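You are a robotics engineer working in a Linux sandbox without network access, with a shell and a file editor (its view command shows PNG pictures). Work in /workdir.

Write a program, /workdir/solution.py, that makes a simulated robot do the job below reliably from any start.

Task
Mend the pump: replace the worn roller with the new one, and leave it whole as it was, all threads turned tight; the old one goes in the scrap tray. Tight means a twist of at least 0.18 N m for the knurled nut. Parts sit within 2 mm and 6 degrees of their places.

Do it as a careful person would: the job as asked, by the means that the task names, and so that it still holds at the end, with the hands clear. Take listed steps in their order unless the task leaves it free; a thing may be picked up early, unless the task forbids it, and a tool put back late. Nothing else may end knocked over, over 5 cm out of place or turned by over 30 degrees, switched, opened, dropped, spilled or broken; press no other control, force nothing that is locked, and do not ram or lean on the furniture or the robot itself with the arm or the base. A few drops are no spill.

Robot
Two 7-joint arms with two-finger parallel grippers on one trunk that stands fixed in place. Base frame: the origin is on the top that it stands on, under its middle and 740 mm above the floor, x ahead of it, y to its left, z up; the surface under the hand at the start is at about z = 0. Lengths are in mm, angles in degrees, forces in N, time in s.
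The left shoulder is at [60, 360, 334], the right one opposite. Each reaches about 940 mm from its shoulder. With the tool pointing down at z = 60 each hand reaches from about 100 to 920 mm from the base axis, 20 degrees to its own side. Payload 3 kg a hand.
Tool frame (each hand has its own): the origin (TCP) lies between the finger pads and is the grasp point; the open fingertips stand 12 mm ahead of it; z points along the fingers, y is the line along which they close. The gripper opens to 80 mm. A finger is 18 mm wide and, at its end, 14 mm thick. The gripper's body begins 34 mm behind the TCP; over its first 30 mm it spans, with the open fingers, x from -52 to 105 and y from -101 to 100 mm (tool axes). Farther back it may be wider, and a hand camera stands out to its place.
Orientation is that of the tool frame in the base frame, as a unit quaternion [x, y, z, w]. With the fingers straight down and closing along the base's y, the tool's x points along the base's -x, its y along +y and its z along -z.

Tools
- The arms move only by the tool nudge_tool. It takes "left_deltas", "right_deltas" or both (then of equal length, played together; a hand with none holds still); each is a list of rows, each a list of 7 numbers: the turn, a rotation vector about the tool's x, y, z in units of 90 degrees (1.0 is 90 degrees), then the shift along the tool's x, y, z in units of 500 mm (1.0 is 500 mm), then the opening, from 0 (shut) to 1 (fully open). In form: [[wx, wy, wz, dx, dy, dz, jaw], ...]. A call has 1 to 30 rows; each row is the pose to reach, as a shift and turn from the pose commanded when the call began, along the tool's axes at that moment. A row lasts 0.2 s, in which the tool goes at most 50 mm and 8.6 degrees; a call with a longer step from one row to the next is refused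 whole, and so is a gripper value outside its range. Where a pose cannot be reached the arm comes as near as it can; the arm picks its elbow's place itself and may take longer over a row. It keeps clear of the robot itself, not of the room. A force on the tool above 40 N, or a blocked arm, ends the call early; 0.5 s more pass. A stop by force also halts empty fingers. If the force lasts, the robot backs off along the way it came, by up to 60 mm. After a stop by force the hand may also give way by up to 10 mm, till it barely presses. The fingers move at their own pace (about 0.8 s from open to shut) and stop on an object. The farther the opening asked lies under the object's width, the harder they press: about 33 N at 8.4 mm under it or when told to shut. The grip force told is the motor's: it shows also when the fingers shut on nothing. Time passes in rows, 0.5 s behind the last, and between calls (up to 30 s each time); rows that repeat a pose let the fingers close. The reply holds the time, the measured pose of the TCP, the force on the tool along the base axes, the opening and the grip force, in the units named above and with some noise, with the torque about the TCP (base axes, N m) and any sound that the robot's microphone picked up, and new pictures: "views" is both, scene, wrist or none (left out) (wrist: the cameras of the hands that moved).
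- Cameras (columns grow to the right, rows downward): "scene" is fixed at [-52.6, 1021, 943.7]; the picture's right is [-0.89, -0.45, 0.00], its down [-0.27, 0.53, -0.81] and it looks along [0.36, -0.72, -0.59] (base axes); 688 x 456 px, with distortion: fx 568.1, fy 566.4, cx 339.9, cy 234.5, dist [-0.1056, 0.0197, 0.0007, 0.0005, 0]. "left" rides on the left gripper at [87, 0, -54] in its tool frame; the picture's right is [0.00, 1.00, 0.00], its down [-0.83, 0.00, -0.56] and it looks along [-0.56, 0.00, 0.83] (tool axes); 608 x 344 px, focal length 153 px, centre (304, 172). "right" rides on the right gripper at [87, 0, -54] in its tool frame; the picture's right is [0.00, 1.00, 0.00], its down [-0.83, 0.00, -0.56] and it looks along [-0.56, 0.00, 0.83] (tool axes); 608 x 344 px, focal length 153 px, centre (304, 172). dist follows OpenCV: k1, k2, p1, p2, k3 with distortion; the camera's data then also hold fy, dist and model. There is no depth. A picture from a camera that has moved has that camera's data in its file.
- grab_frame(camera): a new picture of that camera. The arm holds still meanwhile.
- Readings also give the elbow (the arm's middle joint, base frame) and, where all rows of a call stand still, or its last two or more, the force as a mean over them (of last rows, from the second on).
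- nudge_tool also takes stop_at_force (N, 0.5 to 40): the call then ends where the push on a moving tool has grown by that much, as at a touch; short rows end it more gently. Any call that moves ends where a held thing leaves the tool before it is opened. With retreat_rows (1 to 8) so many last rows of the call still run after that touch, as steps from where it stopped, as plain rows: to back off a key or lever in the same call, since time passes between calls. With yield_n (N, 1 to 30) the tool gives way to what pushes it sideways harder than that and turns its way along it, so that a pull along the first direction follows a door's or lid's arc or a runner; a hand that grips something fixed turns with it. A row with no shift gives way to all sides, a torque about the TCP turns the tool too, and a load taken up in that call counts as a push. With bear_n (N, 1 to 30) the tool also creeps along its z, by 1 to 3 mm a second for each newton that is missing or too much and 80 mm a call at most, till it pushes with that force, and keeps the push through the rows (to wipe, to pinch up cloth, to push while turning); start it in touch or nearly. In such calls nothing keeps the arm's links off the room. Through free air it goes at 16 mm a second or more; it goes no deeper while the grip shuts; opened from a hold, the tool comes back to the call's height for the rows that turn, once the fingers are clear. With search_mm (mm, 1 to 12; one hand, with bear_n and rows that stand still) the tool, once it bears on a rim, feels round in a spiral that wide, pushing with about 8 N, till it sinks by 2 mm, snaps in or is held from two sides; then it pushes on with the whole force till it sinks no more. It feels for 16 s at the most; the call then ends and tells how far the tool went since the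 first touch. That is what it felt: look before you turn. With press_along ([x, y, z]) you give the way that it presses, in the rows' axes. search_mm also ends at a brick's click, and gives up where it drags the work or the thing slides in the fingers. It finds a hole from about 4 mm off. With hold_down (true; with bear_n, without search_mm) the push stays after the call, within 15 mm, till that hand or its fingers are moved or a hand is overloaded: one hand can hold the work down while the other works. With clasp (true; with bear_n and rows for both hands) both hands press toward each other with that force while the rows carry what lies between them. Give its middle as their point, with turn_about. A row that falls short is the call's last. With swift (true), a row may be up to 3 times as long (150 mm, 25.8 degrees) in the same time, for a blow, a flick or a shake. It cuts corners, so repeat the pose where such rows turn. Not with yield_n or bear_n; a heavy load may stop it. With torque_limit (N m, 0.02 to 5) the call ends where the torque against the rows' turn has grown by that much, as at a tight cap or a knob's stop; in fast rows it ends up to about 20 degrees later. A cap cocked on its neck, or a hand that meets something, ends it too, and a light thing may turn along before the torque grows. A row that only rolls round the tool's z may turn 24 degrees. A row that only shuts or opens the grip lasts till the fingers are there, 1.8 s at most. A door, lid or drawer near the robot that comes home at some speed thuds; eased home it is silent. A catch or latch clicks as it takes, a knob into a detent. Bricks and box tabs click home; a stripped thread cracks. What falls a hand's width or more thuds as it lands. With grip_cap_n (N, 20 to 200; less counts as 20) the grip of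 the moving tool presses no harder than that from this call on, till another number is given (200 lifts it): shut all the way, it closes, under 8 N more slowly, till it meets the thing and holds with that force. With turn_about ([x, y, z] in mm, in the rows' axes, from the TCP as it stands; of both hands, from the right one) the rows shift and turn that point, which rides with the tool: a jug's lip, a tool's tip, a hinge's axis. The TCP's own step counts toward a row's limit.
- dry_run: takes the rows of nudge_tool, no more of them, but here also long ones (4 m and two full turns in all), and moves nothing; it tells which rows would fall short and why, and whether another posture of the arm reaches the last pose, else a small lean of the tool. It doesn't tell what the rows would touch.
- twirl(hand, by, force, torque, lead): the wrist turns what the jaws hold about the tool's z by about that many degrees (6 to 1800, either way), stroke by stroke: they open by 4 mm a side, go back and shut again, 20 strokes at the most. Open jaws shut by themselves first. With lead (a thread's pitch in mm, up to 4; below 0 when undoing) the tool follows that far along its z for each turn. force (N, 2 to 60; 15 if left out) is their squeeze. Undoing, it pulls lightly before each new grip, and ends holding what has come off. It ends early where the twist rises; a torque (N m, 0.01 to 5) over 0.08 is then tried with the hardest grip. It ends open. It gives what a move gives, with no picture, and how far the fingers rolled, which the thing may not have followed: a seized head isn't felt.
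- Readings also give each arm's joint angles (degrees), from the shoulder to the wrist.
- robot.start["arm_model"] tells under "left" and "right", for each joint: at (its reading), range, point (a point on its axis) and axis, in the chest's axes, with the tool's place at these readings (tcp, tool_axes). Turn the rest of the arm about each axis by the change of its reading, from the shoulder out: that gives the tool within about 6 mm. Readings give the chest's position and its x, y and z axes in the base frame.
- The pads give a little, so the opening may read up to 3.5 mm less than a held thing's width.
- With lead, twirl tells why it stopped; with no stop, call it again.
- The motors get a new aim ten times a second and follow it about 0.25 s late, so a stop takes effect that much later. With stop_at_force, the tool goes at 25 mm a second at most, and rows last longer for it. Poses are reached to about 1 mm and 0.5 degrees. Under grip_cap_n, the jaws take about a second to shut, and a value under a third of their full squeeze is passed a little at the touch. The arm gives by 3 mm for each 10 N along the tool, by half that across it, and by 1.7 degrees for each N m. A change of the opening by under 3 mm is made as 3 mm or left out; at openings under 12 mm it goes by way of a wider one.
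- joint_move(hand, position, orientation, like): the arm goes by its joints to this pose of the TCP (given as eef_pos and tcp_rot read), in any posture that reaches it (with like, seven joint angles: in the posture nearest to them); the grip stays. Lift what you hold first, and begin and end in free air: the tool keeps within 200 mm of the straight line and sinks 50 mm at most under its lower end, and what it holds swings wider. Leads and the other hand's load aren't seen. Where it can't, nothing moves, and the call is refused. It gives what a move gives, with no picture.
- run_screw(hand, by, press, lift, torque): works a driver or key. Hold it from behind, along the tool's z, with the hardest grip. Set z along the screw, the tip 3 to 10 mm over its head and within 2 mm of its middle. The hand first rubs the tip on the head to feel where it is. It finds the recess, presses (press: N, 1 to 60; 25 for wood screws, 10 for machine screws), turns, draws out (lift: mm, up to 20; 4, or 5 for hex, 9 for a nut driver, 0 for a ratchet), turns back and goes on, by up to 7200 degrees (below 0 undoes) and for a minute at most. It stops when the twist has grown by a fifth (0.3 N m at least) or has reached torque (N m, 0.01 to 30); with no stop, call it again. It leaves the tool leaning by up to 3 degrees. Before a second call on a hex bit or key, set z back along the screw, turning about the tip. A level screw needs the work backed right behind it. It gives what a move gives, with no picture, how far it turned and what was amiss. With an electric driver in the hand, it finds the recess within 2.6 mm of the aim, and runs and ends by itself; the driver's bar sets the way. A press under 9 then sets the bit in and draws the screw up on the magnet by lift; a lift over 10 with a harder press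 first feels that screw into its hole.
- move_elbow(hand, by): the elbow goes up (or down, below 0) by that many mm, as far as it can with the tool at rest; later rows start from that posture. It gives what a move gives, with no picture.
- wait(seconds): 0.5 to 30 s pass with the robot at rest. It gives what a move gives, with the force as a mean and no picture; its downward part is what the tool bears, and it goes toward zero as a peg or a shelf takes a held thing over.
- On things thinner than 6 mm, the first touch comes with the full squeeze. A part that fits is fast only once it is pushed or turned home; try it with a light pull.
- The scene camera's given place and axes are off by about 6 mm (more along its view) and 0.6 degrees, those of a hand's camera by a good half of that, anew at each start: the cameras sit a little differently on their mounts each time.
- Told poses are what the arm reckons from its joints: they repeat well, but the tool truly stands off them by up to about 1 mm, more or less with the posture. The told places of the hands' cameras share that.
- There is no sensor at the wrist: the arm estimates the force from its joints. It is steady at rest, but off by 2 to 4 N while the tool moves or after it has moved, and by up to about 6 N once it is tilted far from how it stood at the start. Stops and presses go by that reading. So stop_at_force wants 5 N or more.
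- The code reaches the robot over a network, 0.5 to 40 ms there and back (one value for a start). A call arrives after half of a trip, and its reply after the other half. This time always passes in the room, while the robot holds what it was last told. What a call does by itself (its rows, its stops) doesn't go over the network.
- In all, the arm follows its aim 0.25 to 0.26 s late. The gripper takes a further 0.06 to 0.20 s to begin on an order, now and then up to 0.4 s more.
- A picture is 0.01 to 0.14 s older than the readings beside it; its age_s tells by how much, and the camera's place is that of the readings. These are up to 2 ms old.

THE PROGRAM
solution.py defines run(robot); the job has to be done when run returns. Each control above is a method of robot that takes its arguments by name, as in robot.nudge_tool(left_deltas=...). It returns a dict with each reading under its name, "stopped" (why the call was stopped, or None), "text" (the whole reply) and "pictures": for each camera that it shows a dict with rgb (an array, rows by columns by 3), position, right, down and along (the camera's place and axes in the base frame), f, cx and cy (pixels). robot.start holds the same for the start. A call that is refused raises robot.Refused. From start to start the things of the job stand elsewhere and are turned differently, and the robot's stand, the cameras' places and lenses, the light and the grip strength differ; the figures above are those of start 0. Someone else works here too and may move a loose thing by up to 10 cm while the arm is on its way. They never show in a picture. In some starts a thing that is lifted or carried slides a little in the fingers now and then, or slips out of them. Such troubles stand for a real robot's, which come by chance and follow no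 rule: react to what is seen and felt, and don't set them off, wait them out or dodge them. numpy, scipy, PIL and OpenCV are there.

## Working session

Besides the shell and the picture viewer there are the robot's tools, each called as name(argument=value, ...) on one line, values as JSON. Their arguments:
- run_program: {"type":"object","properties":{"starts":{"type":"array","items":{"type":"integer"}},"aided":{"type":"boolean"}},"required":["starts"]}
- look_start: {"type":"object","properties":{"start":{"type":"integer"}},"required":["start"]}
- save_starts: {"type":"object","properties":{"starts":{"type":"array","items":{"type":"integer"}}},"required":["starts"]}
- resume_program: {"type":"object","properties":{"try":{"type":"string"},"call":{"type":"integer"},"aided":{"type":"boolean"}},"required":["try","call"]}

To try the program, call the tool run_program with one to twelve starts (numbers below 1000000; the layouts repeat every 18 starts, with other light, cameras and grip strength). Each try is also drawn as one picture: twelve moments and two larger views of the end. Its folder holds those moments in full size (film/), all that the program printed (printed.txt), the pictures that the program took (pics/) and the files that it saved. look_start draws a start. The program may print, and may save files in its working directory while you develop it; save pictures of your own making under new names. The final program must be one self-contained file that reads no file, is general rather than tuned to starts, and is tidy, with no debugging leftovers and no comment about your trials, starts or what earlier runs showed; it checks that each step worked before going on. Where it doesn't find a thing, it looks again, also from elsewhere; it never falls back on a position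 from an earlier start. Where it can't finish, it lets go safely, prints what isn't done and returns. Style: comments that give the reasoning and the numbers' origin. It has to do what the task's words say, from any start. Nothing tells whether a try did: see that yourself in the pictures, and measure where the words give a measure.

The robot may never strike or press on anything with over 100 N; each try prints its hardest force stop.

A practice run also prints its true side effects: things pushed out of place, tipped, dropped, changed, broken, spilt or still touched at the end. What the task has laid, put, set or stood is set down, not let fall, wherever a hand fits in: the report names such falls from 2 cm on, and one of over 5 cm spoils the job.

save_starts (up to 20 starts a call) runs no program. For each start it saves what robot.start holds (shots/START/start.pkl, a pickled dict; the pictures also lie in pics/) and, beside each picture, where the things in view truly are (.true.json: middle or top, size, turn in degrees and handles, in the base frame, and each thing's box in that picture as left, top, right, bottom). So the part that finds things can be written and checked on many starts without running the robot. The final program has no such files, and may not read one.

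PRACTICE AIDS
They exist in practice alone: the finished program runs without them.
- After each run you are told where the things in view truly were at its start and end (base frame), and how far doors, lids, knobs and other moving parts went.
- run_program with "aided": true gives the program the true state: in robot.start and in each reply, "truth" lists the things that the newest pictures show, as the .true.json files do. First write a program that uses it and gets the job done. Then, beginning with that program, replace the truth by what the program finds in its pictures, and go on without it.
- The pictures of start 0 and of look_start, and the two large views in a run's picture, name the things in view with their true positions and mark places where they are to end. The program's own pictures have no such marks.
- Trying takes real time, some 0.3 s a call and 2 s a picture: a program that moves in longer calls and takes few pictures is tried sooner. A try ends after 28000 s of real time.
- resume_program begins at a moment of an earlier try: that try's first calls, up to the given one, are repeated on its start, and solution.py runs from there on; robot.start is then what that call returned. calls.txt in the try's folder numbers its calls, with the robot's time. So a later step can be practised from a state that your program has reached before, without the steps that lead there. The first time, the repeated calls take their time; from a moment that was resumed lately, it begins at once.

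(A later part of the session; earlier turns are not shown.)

run_program(starts=[120,121,122,123,124,125,126,127,128,129,130,131], aided=true)

```text
start 120: the program ran to its end; ended at 325 s after 201 calls; force stops 0; side effects: none; picture: runs/023_start120/film.png
truly, at the start (base frame, mm): media pump middle [299.0, 28.0, 65.0], turned -108.0 degrees; roller middle [223.0, -153.0, 13.0], turned -15.0 degrees; roller plate middle [293.0, 30.0, 116.0], turned -108.0 degrees; bearing bridge middle [299.0, 28.0, 121.0], turned -108.0 degrees; knurled nut middle [320.0, 91.0, 126.0], turned -108.0 degrees; knurled nut middle [278.0, -34.0, 126.0], turned -108.0 degrees; worn roller middle [276.0, 36.0, 89.0], turned -108.0 degrees; scrap tray top [350.0, -190.0, 4.0], turned -90.0 degrees; leaflet middle [578.0, 15.0, 133.0], turned -100.0 degrees
truly, at the end (base frame, mm): media pump middle [299.0, 28.0, 65.0], turned -108.0 degrees; roller middle [223.0, -153.0, 13.0], turned -15.0 degrees; roller plate middle [293.0, 30.0, 116.0], turned -108.0 degrees; bearing bridge middle [299.0, 28.0, 121.0], turned -108.0 degrees; knurled nut middle [420.0, 360.0, 9.0], turned 104.0 degrees; knurled nut middle [331.0, -155.0, 17.0], turned -100.0 degrees; worn roller middle [276.0, 36.0, 89.0], turned -108.0 degrees; scrap tray top [350.0, -190.0, 4.0], turned -90.0 degrees
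Stopped: there is no room for the hand round the knurled nut 2. Not done: take off the knurled nut 2; take off the bridge; take off the roller plate; scrap the worn roller; fit the new roller; fit the roller plate; fit the bridge; tighten the knurled nut 1; tighten the knurled nut 2.

start 121: the program ran to its end; ended at 248 s after 155 calls; force stops 0; side effects: none; picture: runs/023_start121/film.png
truly, at the start (base frame, mm): media pump middle [307.0, 122.0, 65.0], turned -97.0 degrees; roller middle [317.0, 100.0, 89.0], turned -97.0 degrees; roller middle [322.0, 141.0, 89.0], turned -97.0 degrees; roller middle [174.0, 0.0, 13.0], turned 176.0 degrees; roller plate middle [301.0, 122.0, 116.0], turned -97.0 degrees; bearing bridge middle [307.0, 122.0, 121.0], turned -97.0 degrees; knurled nut middle [315.0, 187.0, 126.0], turned -97.0 degrees; knurled nut middle [299.0, 56.0, 126.0], turned -97.0 degrees; worn roller middle [283.0, 125.0, 89.0], turned -97.0 degrees; scrap tray top [228.0, -158.0, 4.0], turned 130.0 degrees; leaflet middle [577.0, 10.0, 133.0], turned -90.0 degrees
truly, at the end (base frame, mm): media pump middle [307.0, 122.0, 65.0], turned -97.0 degrees; roller middle [317.0, 100.0, 89.0], turned -97.0 degrees; roller middle [322.0, 141.0, 89.0], turned -97.0 degrees; roller middle [174.0, 0.0, 13.0], turned 176.0 degrees; roller plate middle [301.0, 122.0, 116.0], turned -97.0 degrees; bearing bridge middle [307.0, 122.0, 121.0], turned -97.0 degrees; knurled nut middle [406.0, -200.0, 11.0], turned 77.0 degrees; knurled nut middle [299.0, 56.0, 126.0], turned -97.0 degrees; worn roller middle [283.0, 125.0, 89.0], turned -97.0 degrees; scrap tray top [228.0, -158.0, 4.0], turned 130.0 degrees
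Stopped: there is no room for the hand round the knurled nut 1. Not done: take off the knurled nut 1; take off the knurled nut 2; take off the bridge; take off the roller plate; scrap the worn roller; fit the new roller; fit the roller plate; fit the bridge; tighten the knurled nut 1; tighten the knurled nut 2.

start 122: the program ran to its end; ended at 479 s after 271 calls; force stops 0; side effects: none; picture: runs/023_start122/film.png
truly, at the start (base frame, mm): media pump middle [356.0, 342.0, 65.0], turned -74.0 degrees; roller middle [389.0, 4.0, 13.0], turned 85.0 degrees; roller plate middle [350.0, 340.0, 116.0], turned -74.0 degrees; bearing bridge middle [356.0, 342.0, 121.0], turned -74.0 degrees; knurled nut middle [338.0, 405.0, 126.0], turned -74.0 degrees; knurled nut middle [374.0, 278.0, 126.0], turned -74.0 degrees; worn roller middle [333.0, 335.0, 89.0], turned -74.0 degrees; scrap tray top [269.0, 96.0, 4.0], turned 169.0 degrees; leaflet middle [620.0, 252.0, 133.0], turned -74.0 degrees
truly, at the end (base frame, mm): media pump middle [356.0, 342.0, 65.0], turned -74.0 degrees; roller middle [373.0, 325.0, 89.0], turned -74.0 degrees; roller middle [362.0, 365.0, 89.0], turned -74.0 degrees; roller middle [389.0, 4.0, 13.0], turned 85.0 degrees; roller plate middle [350.0, 340.0, 116.0], turned -74.0 degrees; bearing bridge middle [356.0, 342.0, 121.0], turned -74.0 degrees; knurled nut middle [400.0, 100.0, 9.0], turned 116.0 degrees; knurled nut middle [550.0, 107.0, 13.0], turned 11.0 degrees; worn roller middle [333.0, 335.0, 89.0], turned -74.0 degrees; scrap tray top [269.0, 96.0, 4.0], turned 169.0 degrees
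Stopped: there is no room for the hand round the knurled nut 2. Not done: take off the knurled nut 2; take off the bridge; take off the roller plate; scrap the worn roller; fit the new roller; fit the roller plate; fit the bridge; tighten the knurled nut 1; tighten the knurled nut 2.

start 123: the program ran to its end; ended at 688 s after 428 calls; force stops 0; side effects: none; picture: runs/023_start123/film.png
truly, at the start (base frame, mm): media pump middle [276.0, 173.0, 65.0], turned -151.0 degrees; roller middle [264.0, 153.0, 89.0], turned -151.0 degrees; roller middle [300.0, 173.0, 89.0], turned -151.0 degrees; roller middle [154.0, 21.0, 13.0], turned 49.0 degrees; roller plate middle [273.0, 178.0, 116.0], turned -151.0 degrees; bearing bridge middle [276.0, 173.0, 121.0], turned -151.0 degrees; knurled nut middle [334.0, 205.0, 126.0], turned -151.0 degrees; knurled nut middle [218.0, 141.0, 126.0], turned -151.0 degrees; worn roller middle [265.0, 194.0, 89.0], turned -151.0 degrees; scrap tray top [283.0, -124.0, 4.0], turned -13.0 degrees; leaflet middle [584.0, 181.0, 133.0], turned -101.0 degrees
truly, at the end (base frame, mm): media pump middle [276.0, 173.0, 65.0], turned -151.0 degrees; roller middle [264.0, 153.0, 89.0], turned -151.0 degrees; roller middle [300.0, 173.0, 89.0], turned -151.0 degrees; roller middle [90.0, 75.0, 13.0], turned 47.0 degrees; roller plate middle [215.0, -19.0, 14.0], turned -100.0 degrees; bearing bridge middle [440.0, -341.0, 12.0], turned 138.0 degrees; knurled nut middle [320.0, -20.0, 9.0], turned 3.0 degrees; knurled nut middle [400.0, -220.0, 9.0], turned -100.0 degrees; worn roller middle [283.0, -126.0, 17.0], turned -179.0 degrees; scrap tray top [283.0, -124.0, 4.0], turned -13.0 degrees
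Stopped: there is no room for the hand round the new roller. Not done: fit the new roller; fit the roller plate; fit the bridge; tighten the knurled nut 1; tighten the knurled nut 2.

start 124: the program ran to its end; ended at 1184 s after 739 calls; force stops 0; side effects: none; picture: runs/023_start124/film.png
truly, at the start (base frame, mm): media pump middle [280.0, -27.0, 65.0], turned -103.0 degrees; roller middle [287.0, -50.0, 89.0], turned -103.0 degrees; roller middle [296.0, -10.0, 89.0], turned -103.0 degrees; roller middle [154.0, -42.0, 13.0], turned -24.0 degrees; roller plate middle [274.0, -26.0, 116.0], turned -103.0 degrees; bearing bridge middle [280.0, -27.0, 121.0], turned -103.0 degrees; knurled nut middle [295.0, 37.0, 126.0], turned -103.0 degrees; knurled nut middle [265.0, -92.0, 126.0], turned -103.0 degrees; worn roller middle [257.0, -22.0, 89.0], turned -103.0 degrees; scrap tray top [189.0, -272.0, 4.0], turned -179.0 degrees; leaflet middle [526.0, 17.0, 133.0], turned -85.0 degrees
truly, at the end (base frame, mm): media pump middle [280.0, -27.0, 65.0], turned -104.0 degrees; roller middle [287.0, -50.0, 89.0], turned -104.0 degrees; roller middle [296.0, -10.0, 89.0], turned -104.0 degrees; roller middle [257.0, -21.0, 89.0], turned 144.0 degrees; roller plate middle [274.0, -25.0, 116.0], turned -104.0 degrees; bearing bridge middle [280.0, -27.0, 121.0], turned 76.0 degrees; knurled nut middle [295.0, 37.0, 126.0], turned 23.0 degrees; knurled nut middle [264.0, -91.0, 126.0], turned 54.0 degrees; worn roller middle [212.0, -267.0, 17.0], turned 51.0 degrees; scrap tray top [190.0, -275.0, 4.0], turned -179.0 degrees

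start 125: the program ran to its end; ended at 528 s after 333 calls; force stops 0; side effects: none; picture: runs/023_start125/film.png
truly, at the start (base frame, mm): media pump middle [193.0, 17.0, 65.0], turned -63.0 degrees; roller middle [278.0, -162.0, 13.0], turned 155.0 degrees; roller plate middle [188.0, 14.0, 116.0], turned -63.0 degrees; bearing bridge middle [193.0, 17.0, 121.0], turned -63.0 degrees; knurled nut middle [163.0, 76.0, 126.0], turned -63.0 degrees; knurled nut middle [224.0, -41.0, 126.0], turned -63.0 degrees; worn roller middle [172.0, 6.0, 89.0], turned -63.0 degrees; scrap tray top [404.0, 90.0, 4.0], turned 128.0 degrees; leaflet middle [643.0, -2.0, 133.0], turned -84.0 degrees; scrap tray middle [404.0, 90.0, 15.0], turned 128.0 degrees
truly, at the end (base frame, mm): media pump middle [193.0, 17.0, 65.0], turned -63.0 degrees; roller middle [214.0, 5.0, 89.0], turned -61.0 degrees; roller middle [194.0, 41.0, 89.0], turned -63.0 degrees; roller middle [192.0, -4.0, 86.0], turned 170.0 degrees; roller plate middle [394.0, 302.0, 14.0], turned -102.0 degrees; bearing bridge middle [420.0, -340.0, 12.0], turned -46.0 degrees; knurled nut middle [340.0, 220.0, 9.0], turned 86.0 degrees; knurled nut middle [380.0, -180.0, 9.0], turned 67.0 degrees; worn roller middle [403.0, 88.0, 17.0], turned 143.0 degrees; scrap tray top [404.0, 90.0, 4.0], turned 128.0 degrees
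Stopped: there is no room for the hand round the new roller. Not done: fit the new roller; fit the roller plate; fit the bridge; tighten the knurled nut 1; tighten the knurled nut 2.

start 126: the program ran to its end; ended at 831 s after 519 calls; force stops 0; side effects: none; picture: runs/023_start126/film.png
truly, at the start (base frame, mm): media pump middle [278.0, 132.0, 65.0], turned -38.0 degrees; roller middle [301.0, 129.0, 89.0], turned -38.0 degrees; roller middle [269.0, 154.0, 89.0], turned -38.0 degrees; roller middle [348.0, -120.0, 13.0], turned -138.0 degrees; roller plate middle [274.0, 127.0, 116.0], turned -38.0 degrees; bearing bridge middle [278.0, 132.0, 121.0], turned -38.0 degrees; knurled nut middle [226.0, 173.0, 126.0], turned -38.0 degrees; knurled nut middle [330.0, 91.0, 126.0], turned -38.0 degrees; worn roller middle [263.0, 113.0, 89.0], turned -38.0 degrees; scrap tray top [224.0, -209.0, 4.0], turned -9.0 degrees; leaflet middle [610.0, -41.0, 133.0], turned -109.0 degrees
truly, at the end (base frame, mm): media pump middle [278.0, 132.0, 65.0], turned -38.0 degrees; roller middle [301.0, 129.0, 89.0], turned -38.0 degrees; roller middle [269.0, 154.0, 89.0], turned -38.0 degrees; roller middle [263.0, 113.0, 89.0], turned -160.0 degrees; roller plate middle [276.0, 138.0, 116.0], turned -158.0 degrees; bearing bridge middle [278.0, 133.0, 121.0], turned -38.0 degrees; knurled nut middle [380.0, 174.0, 9.0], turned -1.0 degrees; knurled nut middle [359.0, 320.0, 9.0], turned 163.0 degrees; worn roller middle [225.0, -207.0, 17.0], turned 129.0 degrees; scrap tray top [224.0, -209.0, 4.0], turned -9.0 degrees; leaflet middle [610.0, -41.0, 133.0], turned -109.0 degrees
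Stopped: the right arm does not reach [382. 177. 215.]. Not done: tighten the knurled nut 1; tighten the knurled nut 2.

start 127: the program ran to its end; ended at 699 s after 411 calls; force stops 0; side effects: none; picture: runs/023_start127/film.png
truly, at the start (base frame, mm): media pump middle [274.0, 240.0, 65.0], turned -72.0 degrees; roller middle [292.0, 224.0, 89.0], turned -72.0 degrees; roller middle [279.0, 264.0, 89.0], turned -72.0 degrees; roller middle [238.0, -125.0, 13.0], turned -54.0 degrees; roller plate middle [268.0, 239.0, 116.0], turned -72.0 degrees; bearing bridge middle [274.0, 240.0, 121.0], turned -72.0 degrees; knurled nut middle [254.0, 303.0, 126.0], turned -72.0 degrees; knurled nut middle [294.0, 178.0, 126.0], turned -72.0 degrees; worn roller middle [251.0, 233.0, 89.0], turned -72.0 degrees; scrap tray top [366.0, -33.0, 4.0], turned -6.0 degrees; leaflet middle [557.0, 266.0, 133.0], turned -77.0 degrees; scrap tray middle [366.0, -33.0, 15.0], turned -6.0 degrees
truly, at the end (base frame, mm): media pump middle [274.0, 240.0, 65.0], turned -72.0 degrees; roller middle [292.0, 224.0, 89.0], turned -72.0 degrees; roller middle [279.0, 264.0, 89.0], turned -72.0 degrees; roller middle [238.0, -125.0, 13.0], turned -54.0 degrees; roller plate middle [497.0, -136.0, 14.0], turned -138.0 degrees; bearing bridge middle [381.0, -201.0, 12.0], turned 162.0 degrees; knurled nut middle [241.0, -21.0, 9.0], turned 116.0 degrees; knurled nut middle [381.0, 60.0, 9.0], turned 86.0 degrees; worn roller middle [358.0, 629.0, 13.0], turned 78.0 degrees; scrap tray top [366.0, -33.0, 4.0], turned -6.0 degrees
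Stopped: the worn roller could not be set down. Not done: scrap the worn roller; fit the new roller; fit the roller plate; fit the bridge; tighten the knurled nut 1; tighten the knurled nut 2.

start 128: the program ran to its end; ended at 241 s after 152 calls; force stops 0; side effects: none; picture: runs/023_start128/film.png
truly, at the start (base frame, mm): media pump middle [220.0, 139.0, 65.0], turned -47.0 degrees; roller middle [243.0, 132.0, 89.0], turned -47.0 degrees; roller middle [215.0, 163.0, 89.0], turned -47.0 degrees; roller middle [336.0, -82.0, 13.0], turned -139.0 degrees; roller plate middle [216.0, 135.0, 116.0], turned -47.0 degrees; bearing bridge middle [220.0, 139.0, 121.0], turned -47.0 degrees; knurled nut middle [175.0, 188.0, 126.0], turned -47.0 degrees; knurled nut middle [265.0, 91.0, 126.0], turned -47.0 degrees; worn roller middle [203.0, 123.0, 89.0], turned -47.0 degrees; scrap tray top [206.0, -158.0, 4.0], turned -60.0 degrees; leaflet middle [508.0, 152.0, 133.0], turned -78.0 degrees
truly, at the end (base frame, mm): 
Stopped: there is no room for the hand round the knurled nut 1. Not done: take off the knurled nut 1; take off the knurled nut 2; take off the bridge; take off the roller plate; scrap the worn roller; fit the new roller; fit the roller plate; fit the bridge; tighten the knurled nut 1; tighten the knurled nut 2.

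start 129: the program ran to its end; ended at 546 s after 338 calls; force stops 0; side effects: pu worn was dropped, not set down; picture: runs/023_start129/film.png
truly, at the start (base frame, mm): media pump middle [298.0, 104.0, 65.0], turned -87.0 degrees; roller middle [261.0, -236.0, 13.0], turned 52.0 degrees; roller plate middle [292.0, 103.0, 116.0], turned -87.0 degrees; bearing bridge middle [298.0, 104.0, 121.0], turned -87.0 degrees; knurled nut middle [295.0, 170.0, 126.0], turned -87.0 degrees; knurled nut middle [301.0, 38.0, 126.0], turned -87.0 degrees; worn roller middle [274.0, 103.0, 89.0], turned -87.0 degrees; scrap tray top [355.0, -183.0, 4.0], turned -80.0 degrees; leaflet middle [624.0, -57.0, 133.0], turned -83.0 degrees; scrap tray middle [355.0, -183.0, 15.0], turned -80.0 degrees
truly, at the end (base frame, mm): media pump middle [298.0, 104.0, 65.0], turned -87.0 degrees; roller middle [311.0, 83.0, 89.0], turned -87.0 degrees; roller middle [309.0, 125.0, 89.0], turned -87.0 degrees; roller middle [261.0, -236.0, 13.0], turned 52.0 degrees; roller plate middle [438.0, 274.0, 14.0], turned -16.0 degrees; bearing bridge middle [461.0, -460.0, 12.0], turned -118.0 degrees; knurled nut middle [360.0, 320.0, 9.0], turned -162.0 degrees; knurled nut middle [420.0, -340.0, 9.0], turned 18.0 degrees; worn roller middle [386.0, -194.0, 14.0], turned -171.0 degrees; scrap tray top [351.0, -184.0, 4.0], turned -80.0 degrees
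Stopped: there is no room for the hand round the worn roller. Not done: scrap the worn roller; fit the new roller; fit the roller plate; fit the bridge; tighten the knurled nut 1; tighten the knurled nut 2.

start 130: the program ran to its end; ended at 248 s after 153 calls; force stops 0; side effects: none; picture: runs/023_start130/film.png
truly, at the start (base frame, mm): media pump middle [340.0, 327.0, 65.0], turned -58.0 degrees; roller middle [361.0, 316.0, 89.0], turned -58.0 degrees; roller middle [339.0, 351.0, 89.0], turned -58.0 degrees; roller middle [348.0, -77.0, 13.0], turned -86.0 degrees; roller plate middle [335.0, 324.0, 116.0], turned -58.0 degrees; bearing bridge middle [340.0, 327.0, 121.0], turned -58.0 degrees; knurled nut middle [305.0, 383.0, 126.0], turned -58.0 degrees; knurled nut middle [375.0, 271.0, 126.0], turned -58.0 degrees; worn roller middle [320.0, 314.0, 89.0], turned -58.0 degrees; scrap tray top [149.0, -32.0, 4.0], turned 91.0 degrees; leaflet middle [602.0, 127.0, 133.0], turned -94.0 degrees
truly, at the end (base frame, mm): 
Stopped: there is no room for the hand round the knurled nut 1. Not done: take off the knurled nut 1; take off the knurled nut 2; take off the bridge; take off the roller plate; scrap the worn roller; fit the new roller; fit the roller plate; fit the bridge; tighten the knurled nut 1; tighten the knurled nut 2.

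start 131: the program ran to its end; ended at 787 s after 481 calls; force stops 0; side effects: pu worn was dropped, not set down; picture: runs/023_start131/film.png
truly, at the start (base frame, mm): media pump middle [379.0, 148.0, 65.0], turned -76.0 degrees; roller middle [396.0, 131.0, 89.0], turned -76.0 degrees; roller middle [385.0, 171.0, 89.0], turned -76.0 degrees; roller middle [381.0, -20.0, 13.0], turned 64.0 degrees; roller plate middle [373.0, 146.0, 116.0], turned -76.0 degrees; bearing bridge middle [379.0, 148.0, 121.0], turned -76.0 degrees; knurled nut middle [363.0, 212.0, 126.0], turned -76.0 degrees; knurled nut middle [395.0, 84.0, 126.0], turned -76.0 degrees; worn roller middle [356.0, 142.0, 89.0], turned -76.0 degrees; scrap tray top [260.0, -197.0, 4.0], turned -145.0 degrees; leaflet middle [636.0, -9.0, 133.0], turned -92.0 degrees
truly, at the end (base frame, mm): media pump middle [379.0, 148.0, 65.0], turned -76.0 degrees; roller middle [396.0, 131.0, 89.0], turned -76.0 degrees; roller middle [385.0, 171.0, 89.0], turned -76.0 degrees; roller middle [474.0, 9.0, 10.0], turned -175.0 degrees; roller plate middle [195.0, -61.0, 14.0], turned -87.0 degrees; bearing bridge middle [541.0, 400.0, 12.0], turned 64.0 degrees; knurled nut middle [421.0, 421.0, 9.0], turned -89.0 degrees; knurled nut middle [380.0, -121.0, 9.0], turned 67.0 degrees; worn roller middle [441.0, 1.0, 10.0], turned -170.0 degrees; scrap tray top [260.0, -197.0, 4.0], turned -145.0 degrees
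Stopped: the worn roller could not be picked up. Not done: scrap the worn roller; fit the new roller; fit the roller plate; fit the bridge; tighten the knurled nut 1; tighten the knurled nut 2.
```

```bash
cd /workdir && ls && wc -l src/*.py && cat build.sh && cat dev/inj_slip.py && python3 dev/drops.py 023 | head -80
```

```text
__pycache__
build.sh
dev
pics
runs
shots
solution.py
src
start0
tab.py
    8 src/00_head.py
  115 src/10_geometry.py
  139 src/20_shapes.py
  187 src/30_vision.py
  122 src/40_models.py
  270 src/50_scene.py
  234 src/60_arm.py
  636 src/70_job.py
 1711 total
#!/bin/bash
# build.sh [dev [injection]]
cd /workdir; cat src/*.py > solution.py
if [ "$1" = dev ]; then
  if [ -n "$2" ]; then sed "/^#INJECT/r dev/inj_$2.py" dev/hooks.py >> solution.py; else cat dev/hooks.py >> solution.py; fi
fi
python3 -m py_compile solution.py && wc -l solution.py
_swing0 = Arm.swing; _inj = {}
def _swing(self, goal):
    part = self.load
    if not _inj:
        rng = _inj['rng'] = np.random.default_rng(int(abs(self.robot.start['left_eef_pos'][0] * 10)) + int(np.asarray(self.robot.start['pictures']['left']['rgb'], int).sum() % 9973))
        names = ['knurled nut 1', 'knurled nut 2', 'bridge', 'roller plate', 'worn roller', 'new roller']
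        _inj['due'] = {n: int(rng.integers(1, 3 if n.endswith(' roller') is False else 2)) for n in rng.choice(names, 3, replace=False)}
    if part is not None and part.name in _inj['due']:
        _inj['due'][part.name] -= 1
        if _inj['due'][part.name] == 0:
            way = self.path(goal, 30); mid = way[int(_inj['rng'].integers(len(way)))]
            mid = mid @ Pose(R=turn('y', _inj['rng'].uniform(-5, 14)))
            _swing0(self, mid); _say('DROP', part.name, _fmt(mid))
            self.set_fingers(60)
            raise Lost('dropped on purpose')
    return _swing0(self, goal)
Arm.swing = _swing
120 191 knurled nut 2 z215 p3 rest ('d59', 90) moved on 0 picks 1 |  there is no room for the hand round the knurled nut 2
121 115 knurled nut 1 z215 p14 rest ('d261', 45) moved on 0 picks 1 |  there is no room for the hand round the knurled nut 1
122 234 knurled nut 2 z215 p6 rest ('d101', 0) moved on 0 picks 1 |  there is no room for the hand round the knurled nut 2
123 199 knurled nut 2 z215 p10 rest None moved on [] picks 4 | 
123 311 bridge        z215 p2 rest ('d19', 0) moved on 0 picks 1 |  there is no room for the hand round the new roller
124 187 knurled nut 2 z215 p0 rest ('d1', 0) moved on 0 picks 1 | 
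124 228 bridge        z215 p6 rest ('d11', 0) moved on 0 picks 1 | 
124 327 worn roller   z215 p2 rest ('d147', 90) moved on 0 picks 2 | 
125 321 new roller    z215 p6 rest None moved on [] picks 1 |  there is no room for the hand round the new roller
126 246 roller plate  z215 p7 rest ('d37', 0) moved on 0 picks 1 | 
126 286 worn roller   z215 p2 rest ('d114', 90) moved on 0 picks 4 | 
126 330  532.6     !! Lost the worn roller slipped out of the fingers
126 500 knurled nut 1 z216 p13 rest ('d72', 0) moved on 0 picks 1 |  the right arm does not reach [382. 177. 215.]
127 208 knurled nut 2 z215 p1 rest ('d0', 0) moved on 0 picks 1 | 
127 291 worn roller   z215 p9 rest ('d128', 90) moved on 0 picks 2 |  the worn roller could not be set down
127 405  682.2    !! Lost the worn roller slipped out of the fingers
128 113 knurled nut 1 z215 p4 rest None moved on [] picks 1 |  there is no room for the hand round the knurled nut 1
129 220 bridge        z215 p0 rest ('d1', 0) moved on 0 picks 1 | 
129 288 worn roller   z215 p8 rest ('d39', 90) moved on 0 picks 1 |  there is no room for the hand round the worn roller
130 116 knurled nut 1 z215 p4 rest None moved on [] picks 1 |  there is no room for the hand round the knurled nut 1
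131 106 knurled nut 1 z215 p1 rest ('d94', 180) moved on 0 picks 3 | 
131 281 bridge        z215 p2 rest ('d25', 0) moved on 0 picks 1 | 
131 343 worn roller   z215 p11 rest ('d98', 90) moved on 0 picks 1 |  the worn roller could not be picked up
```

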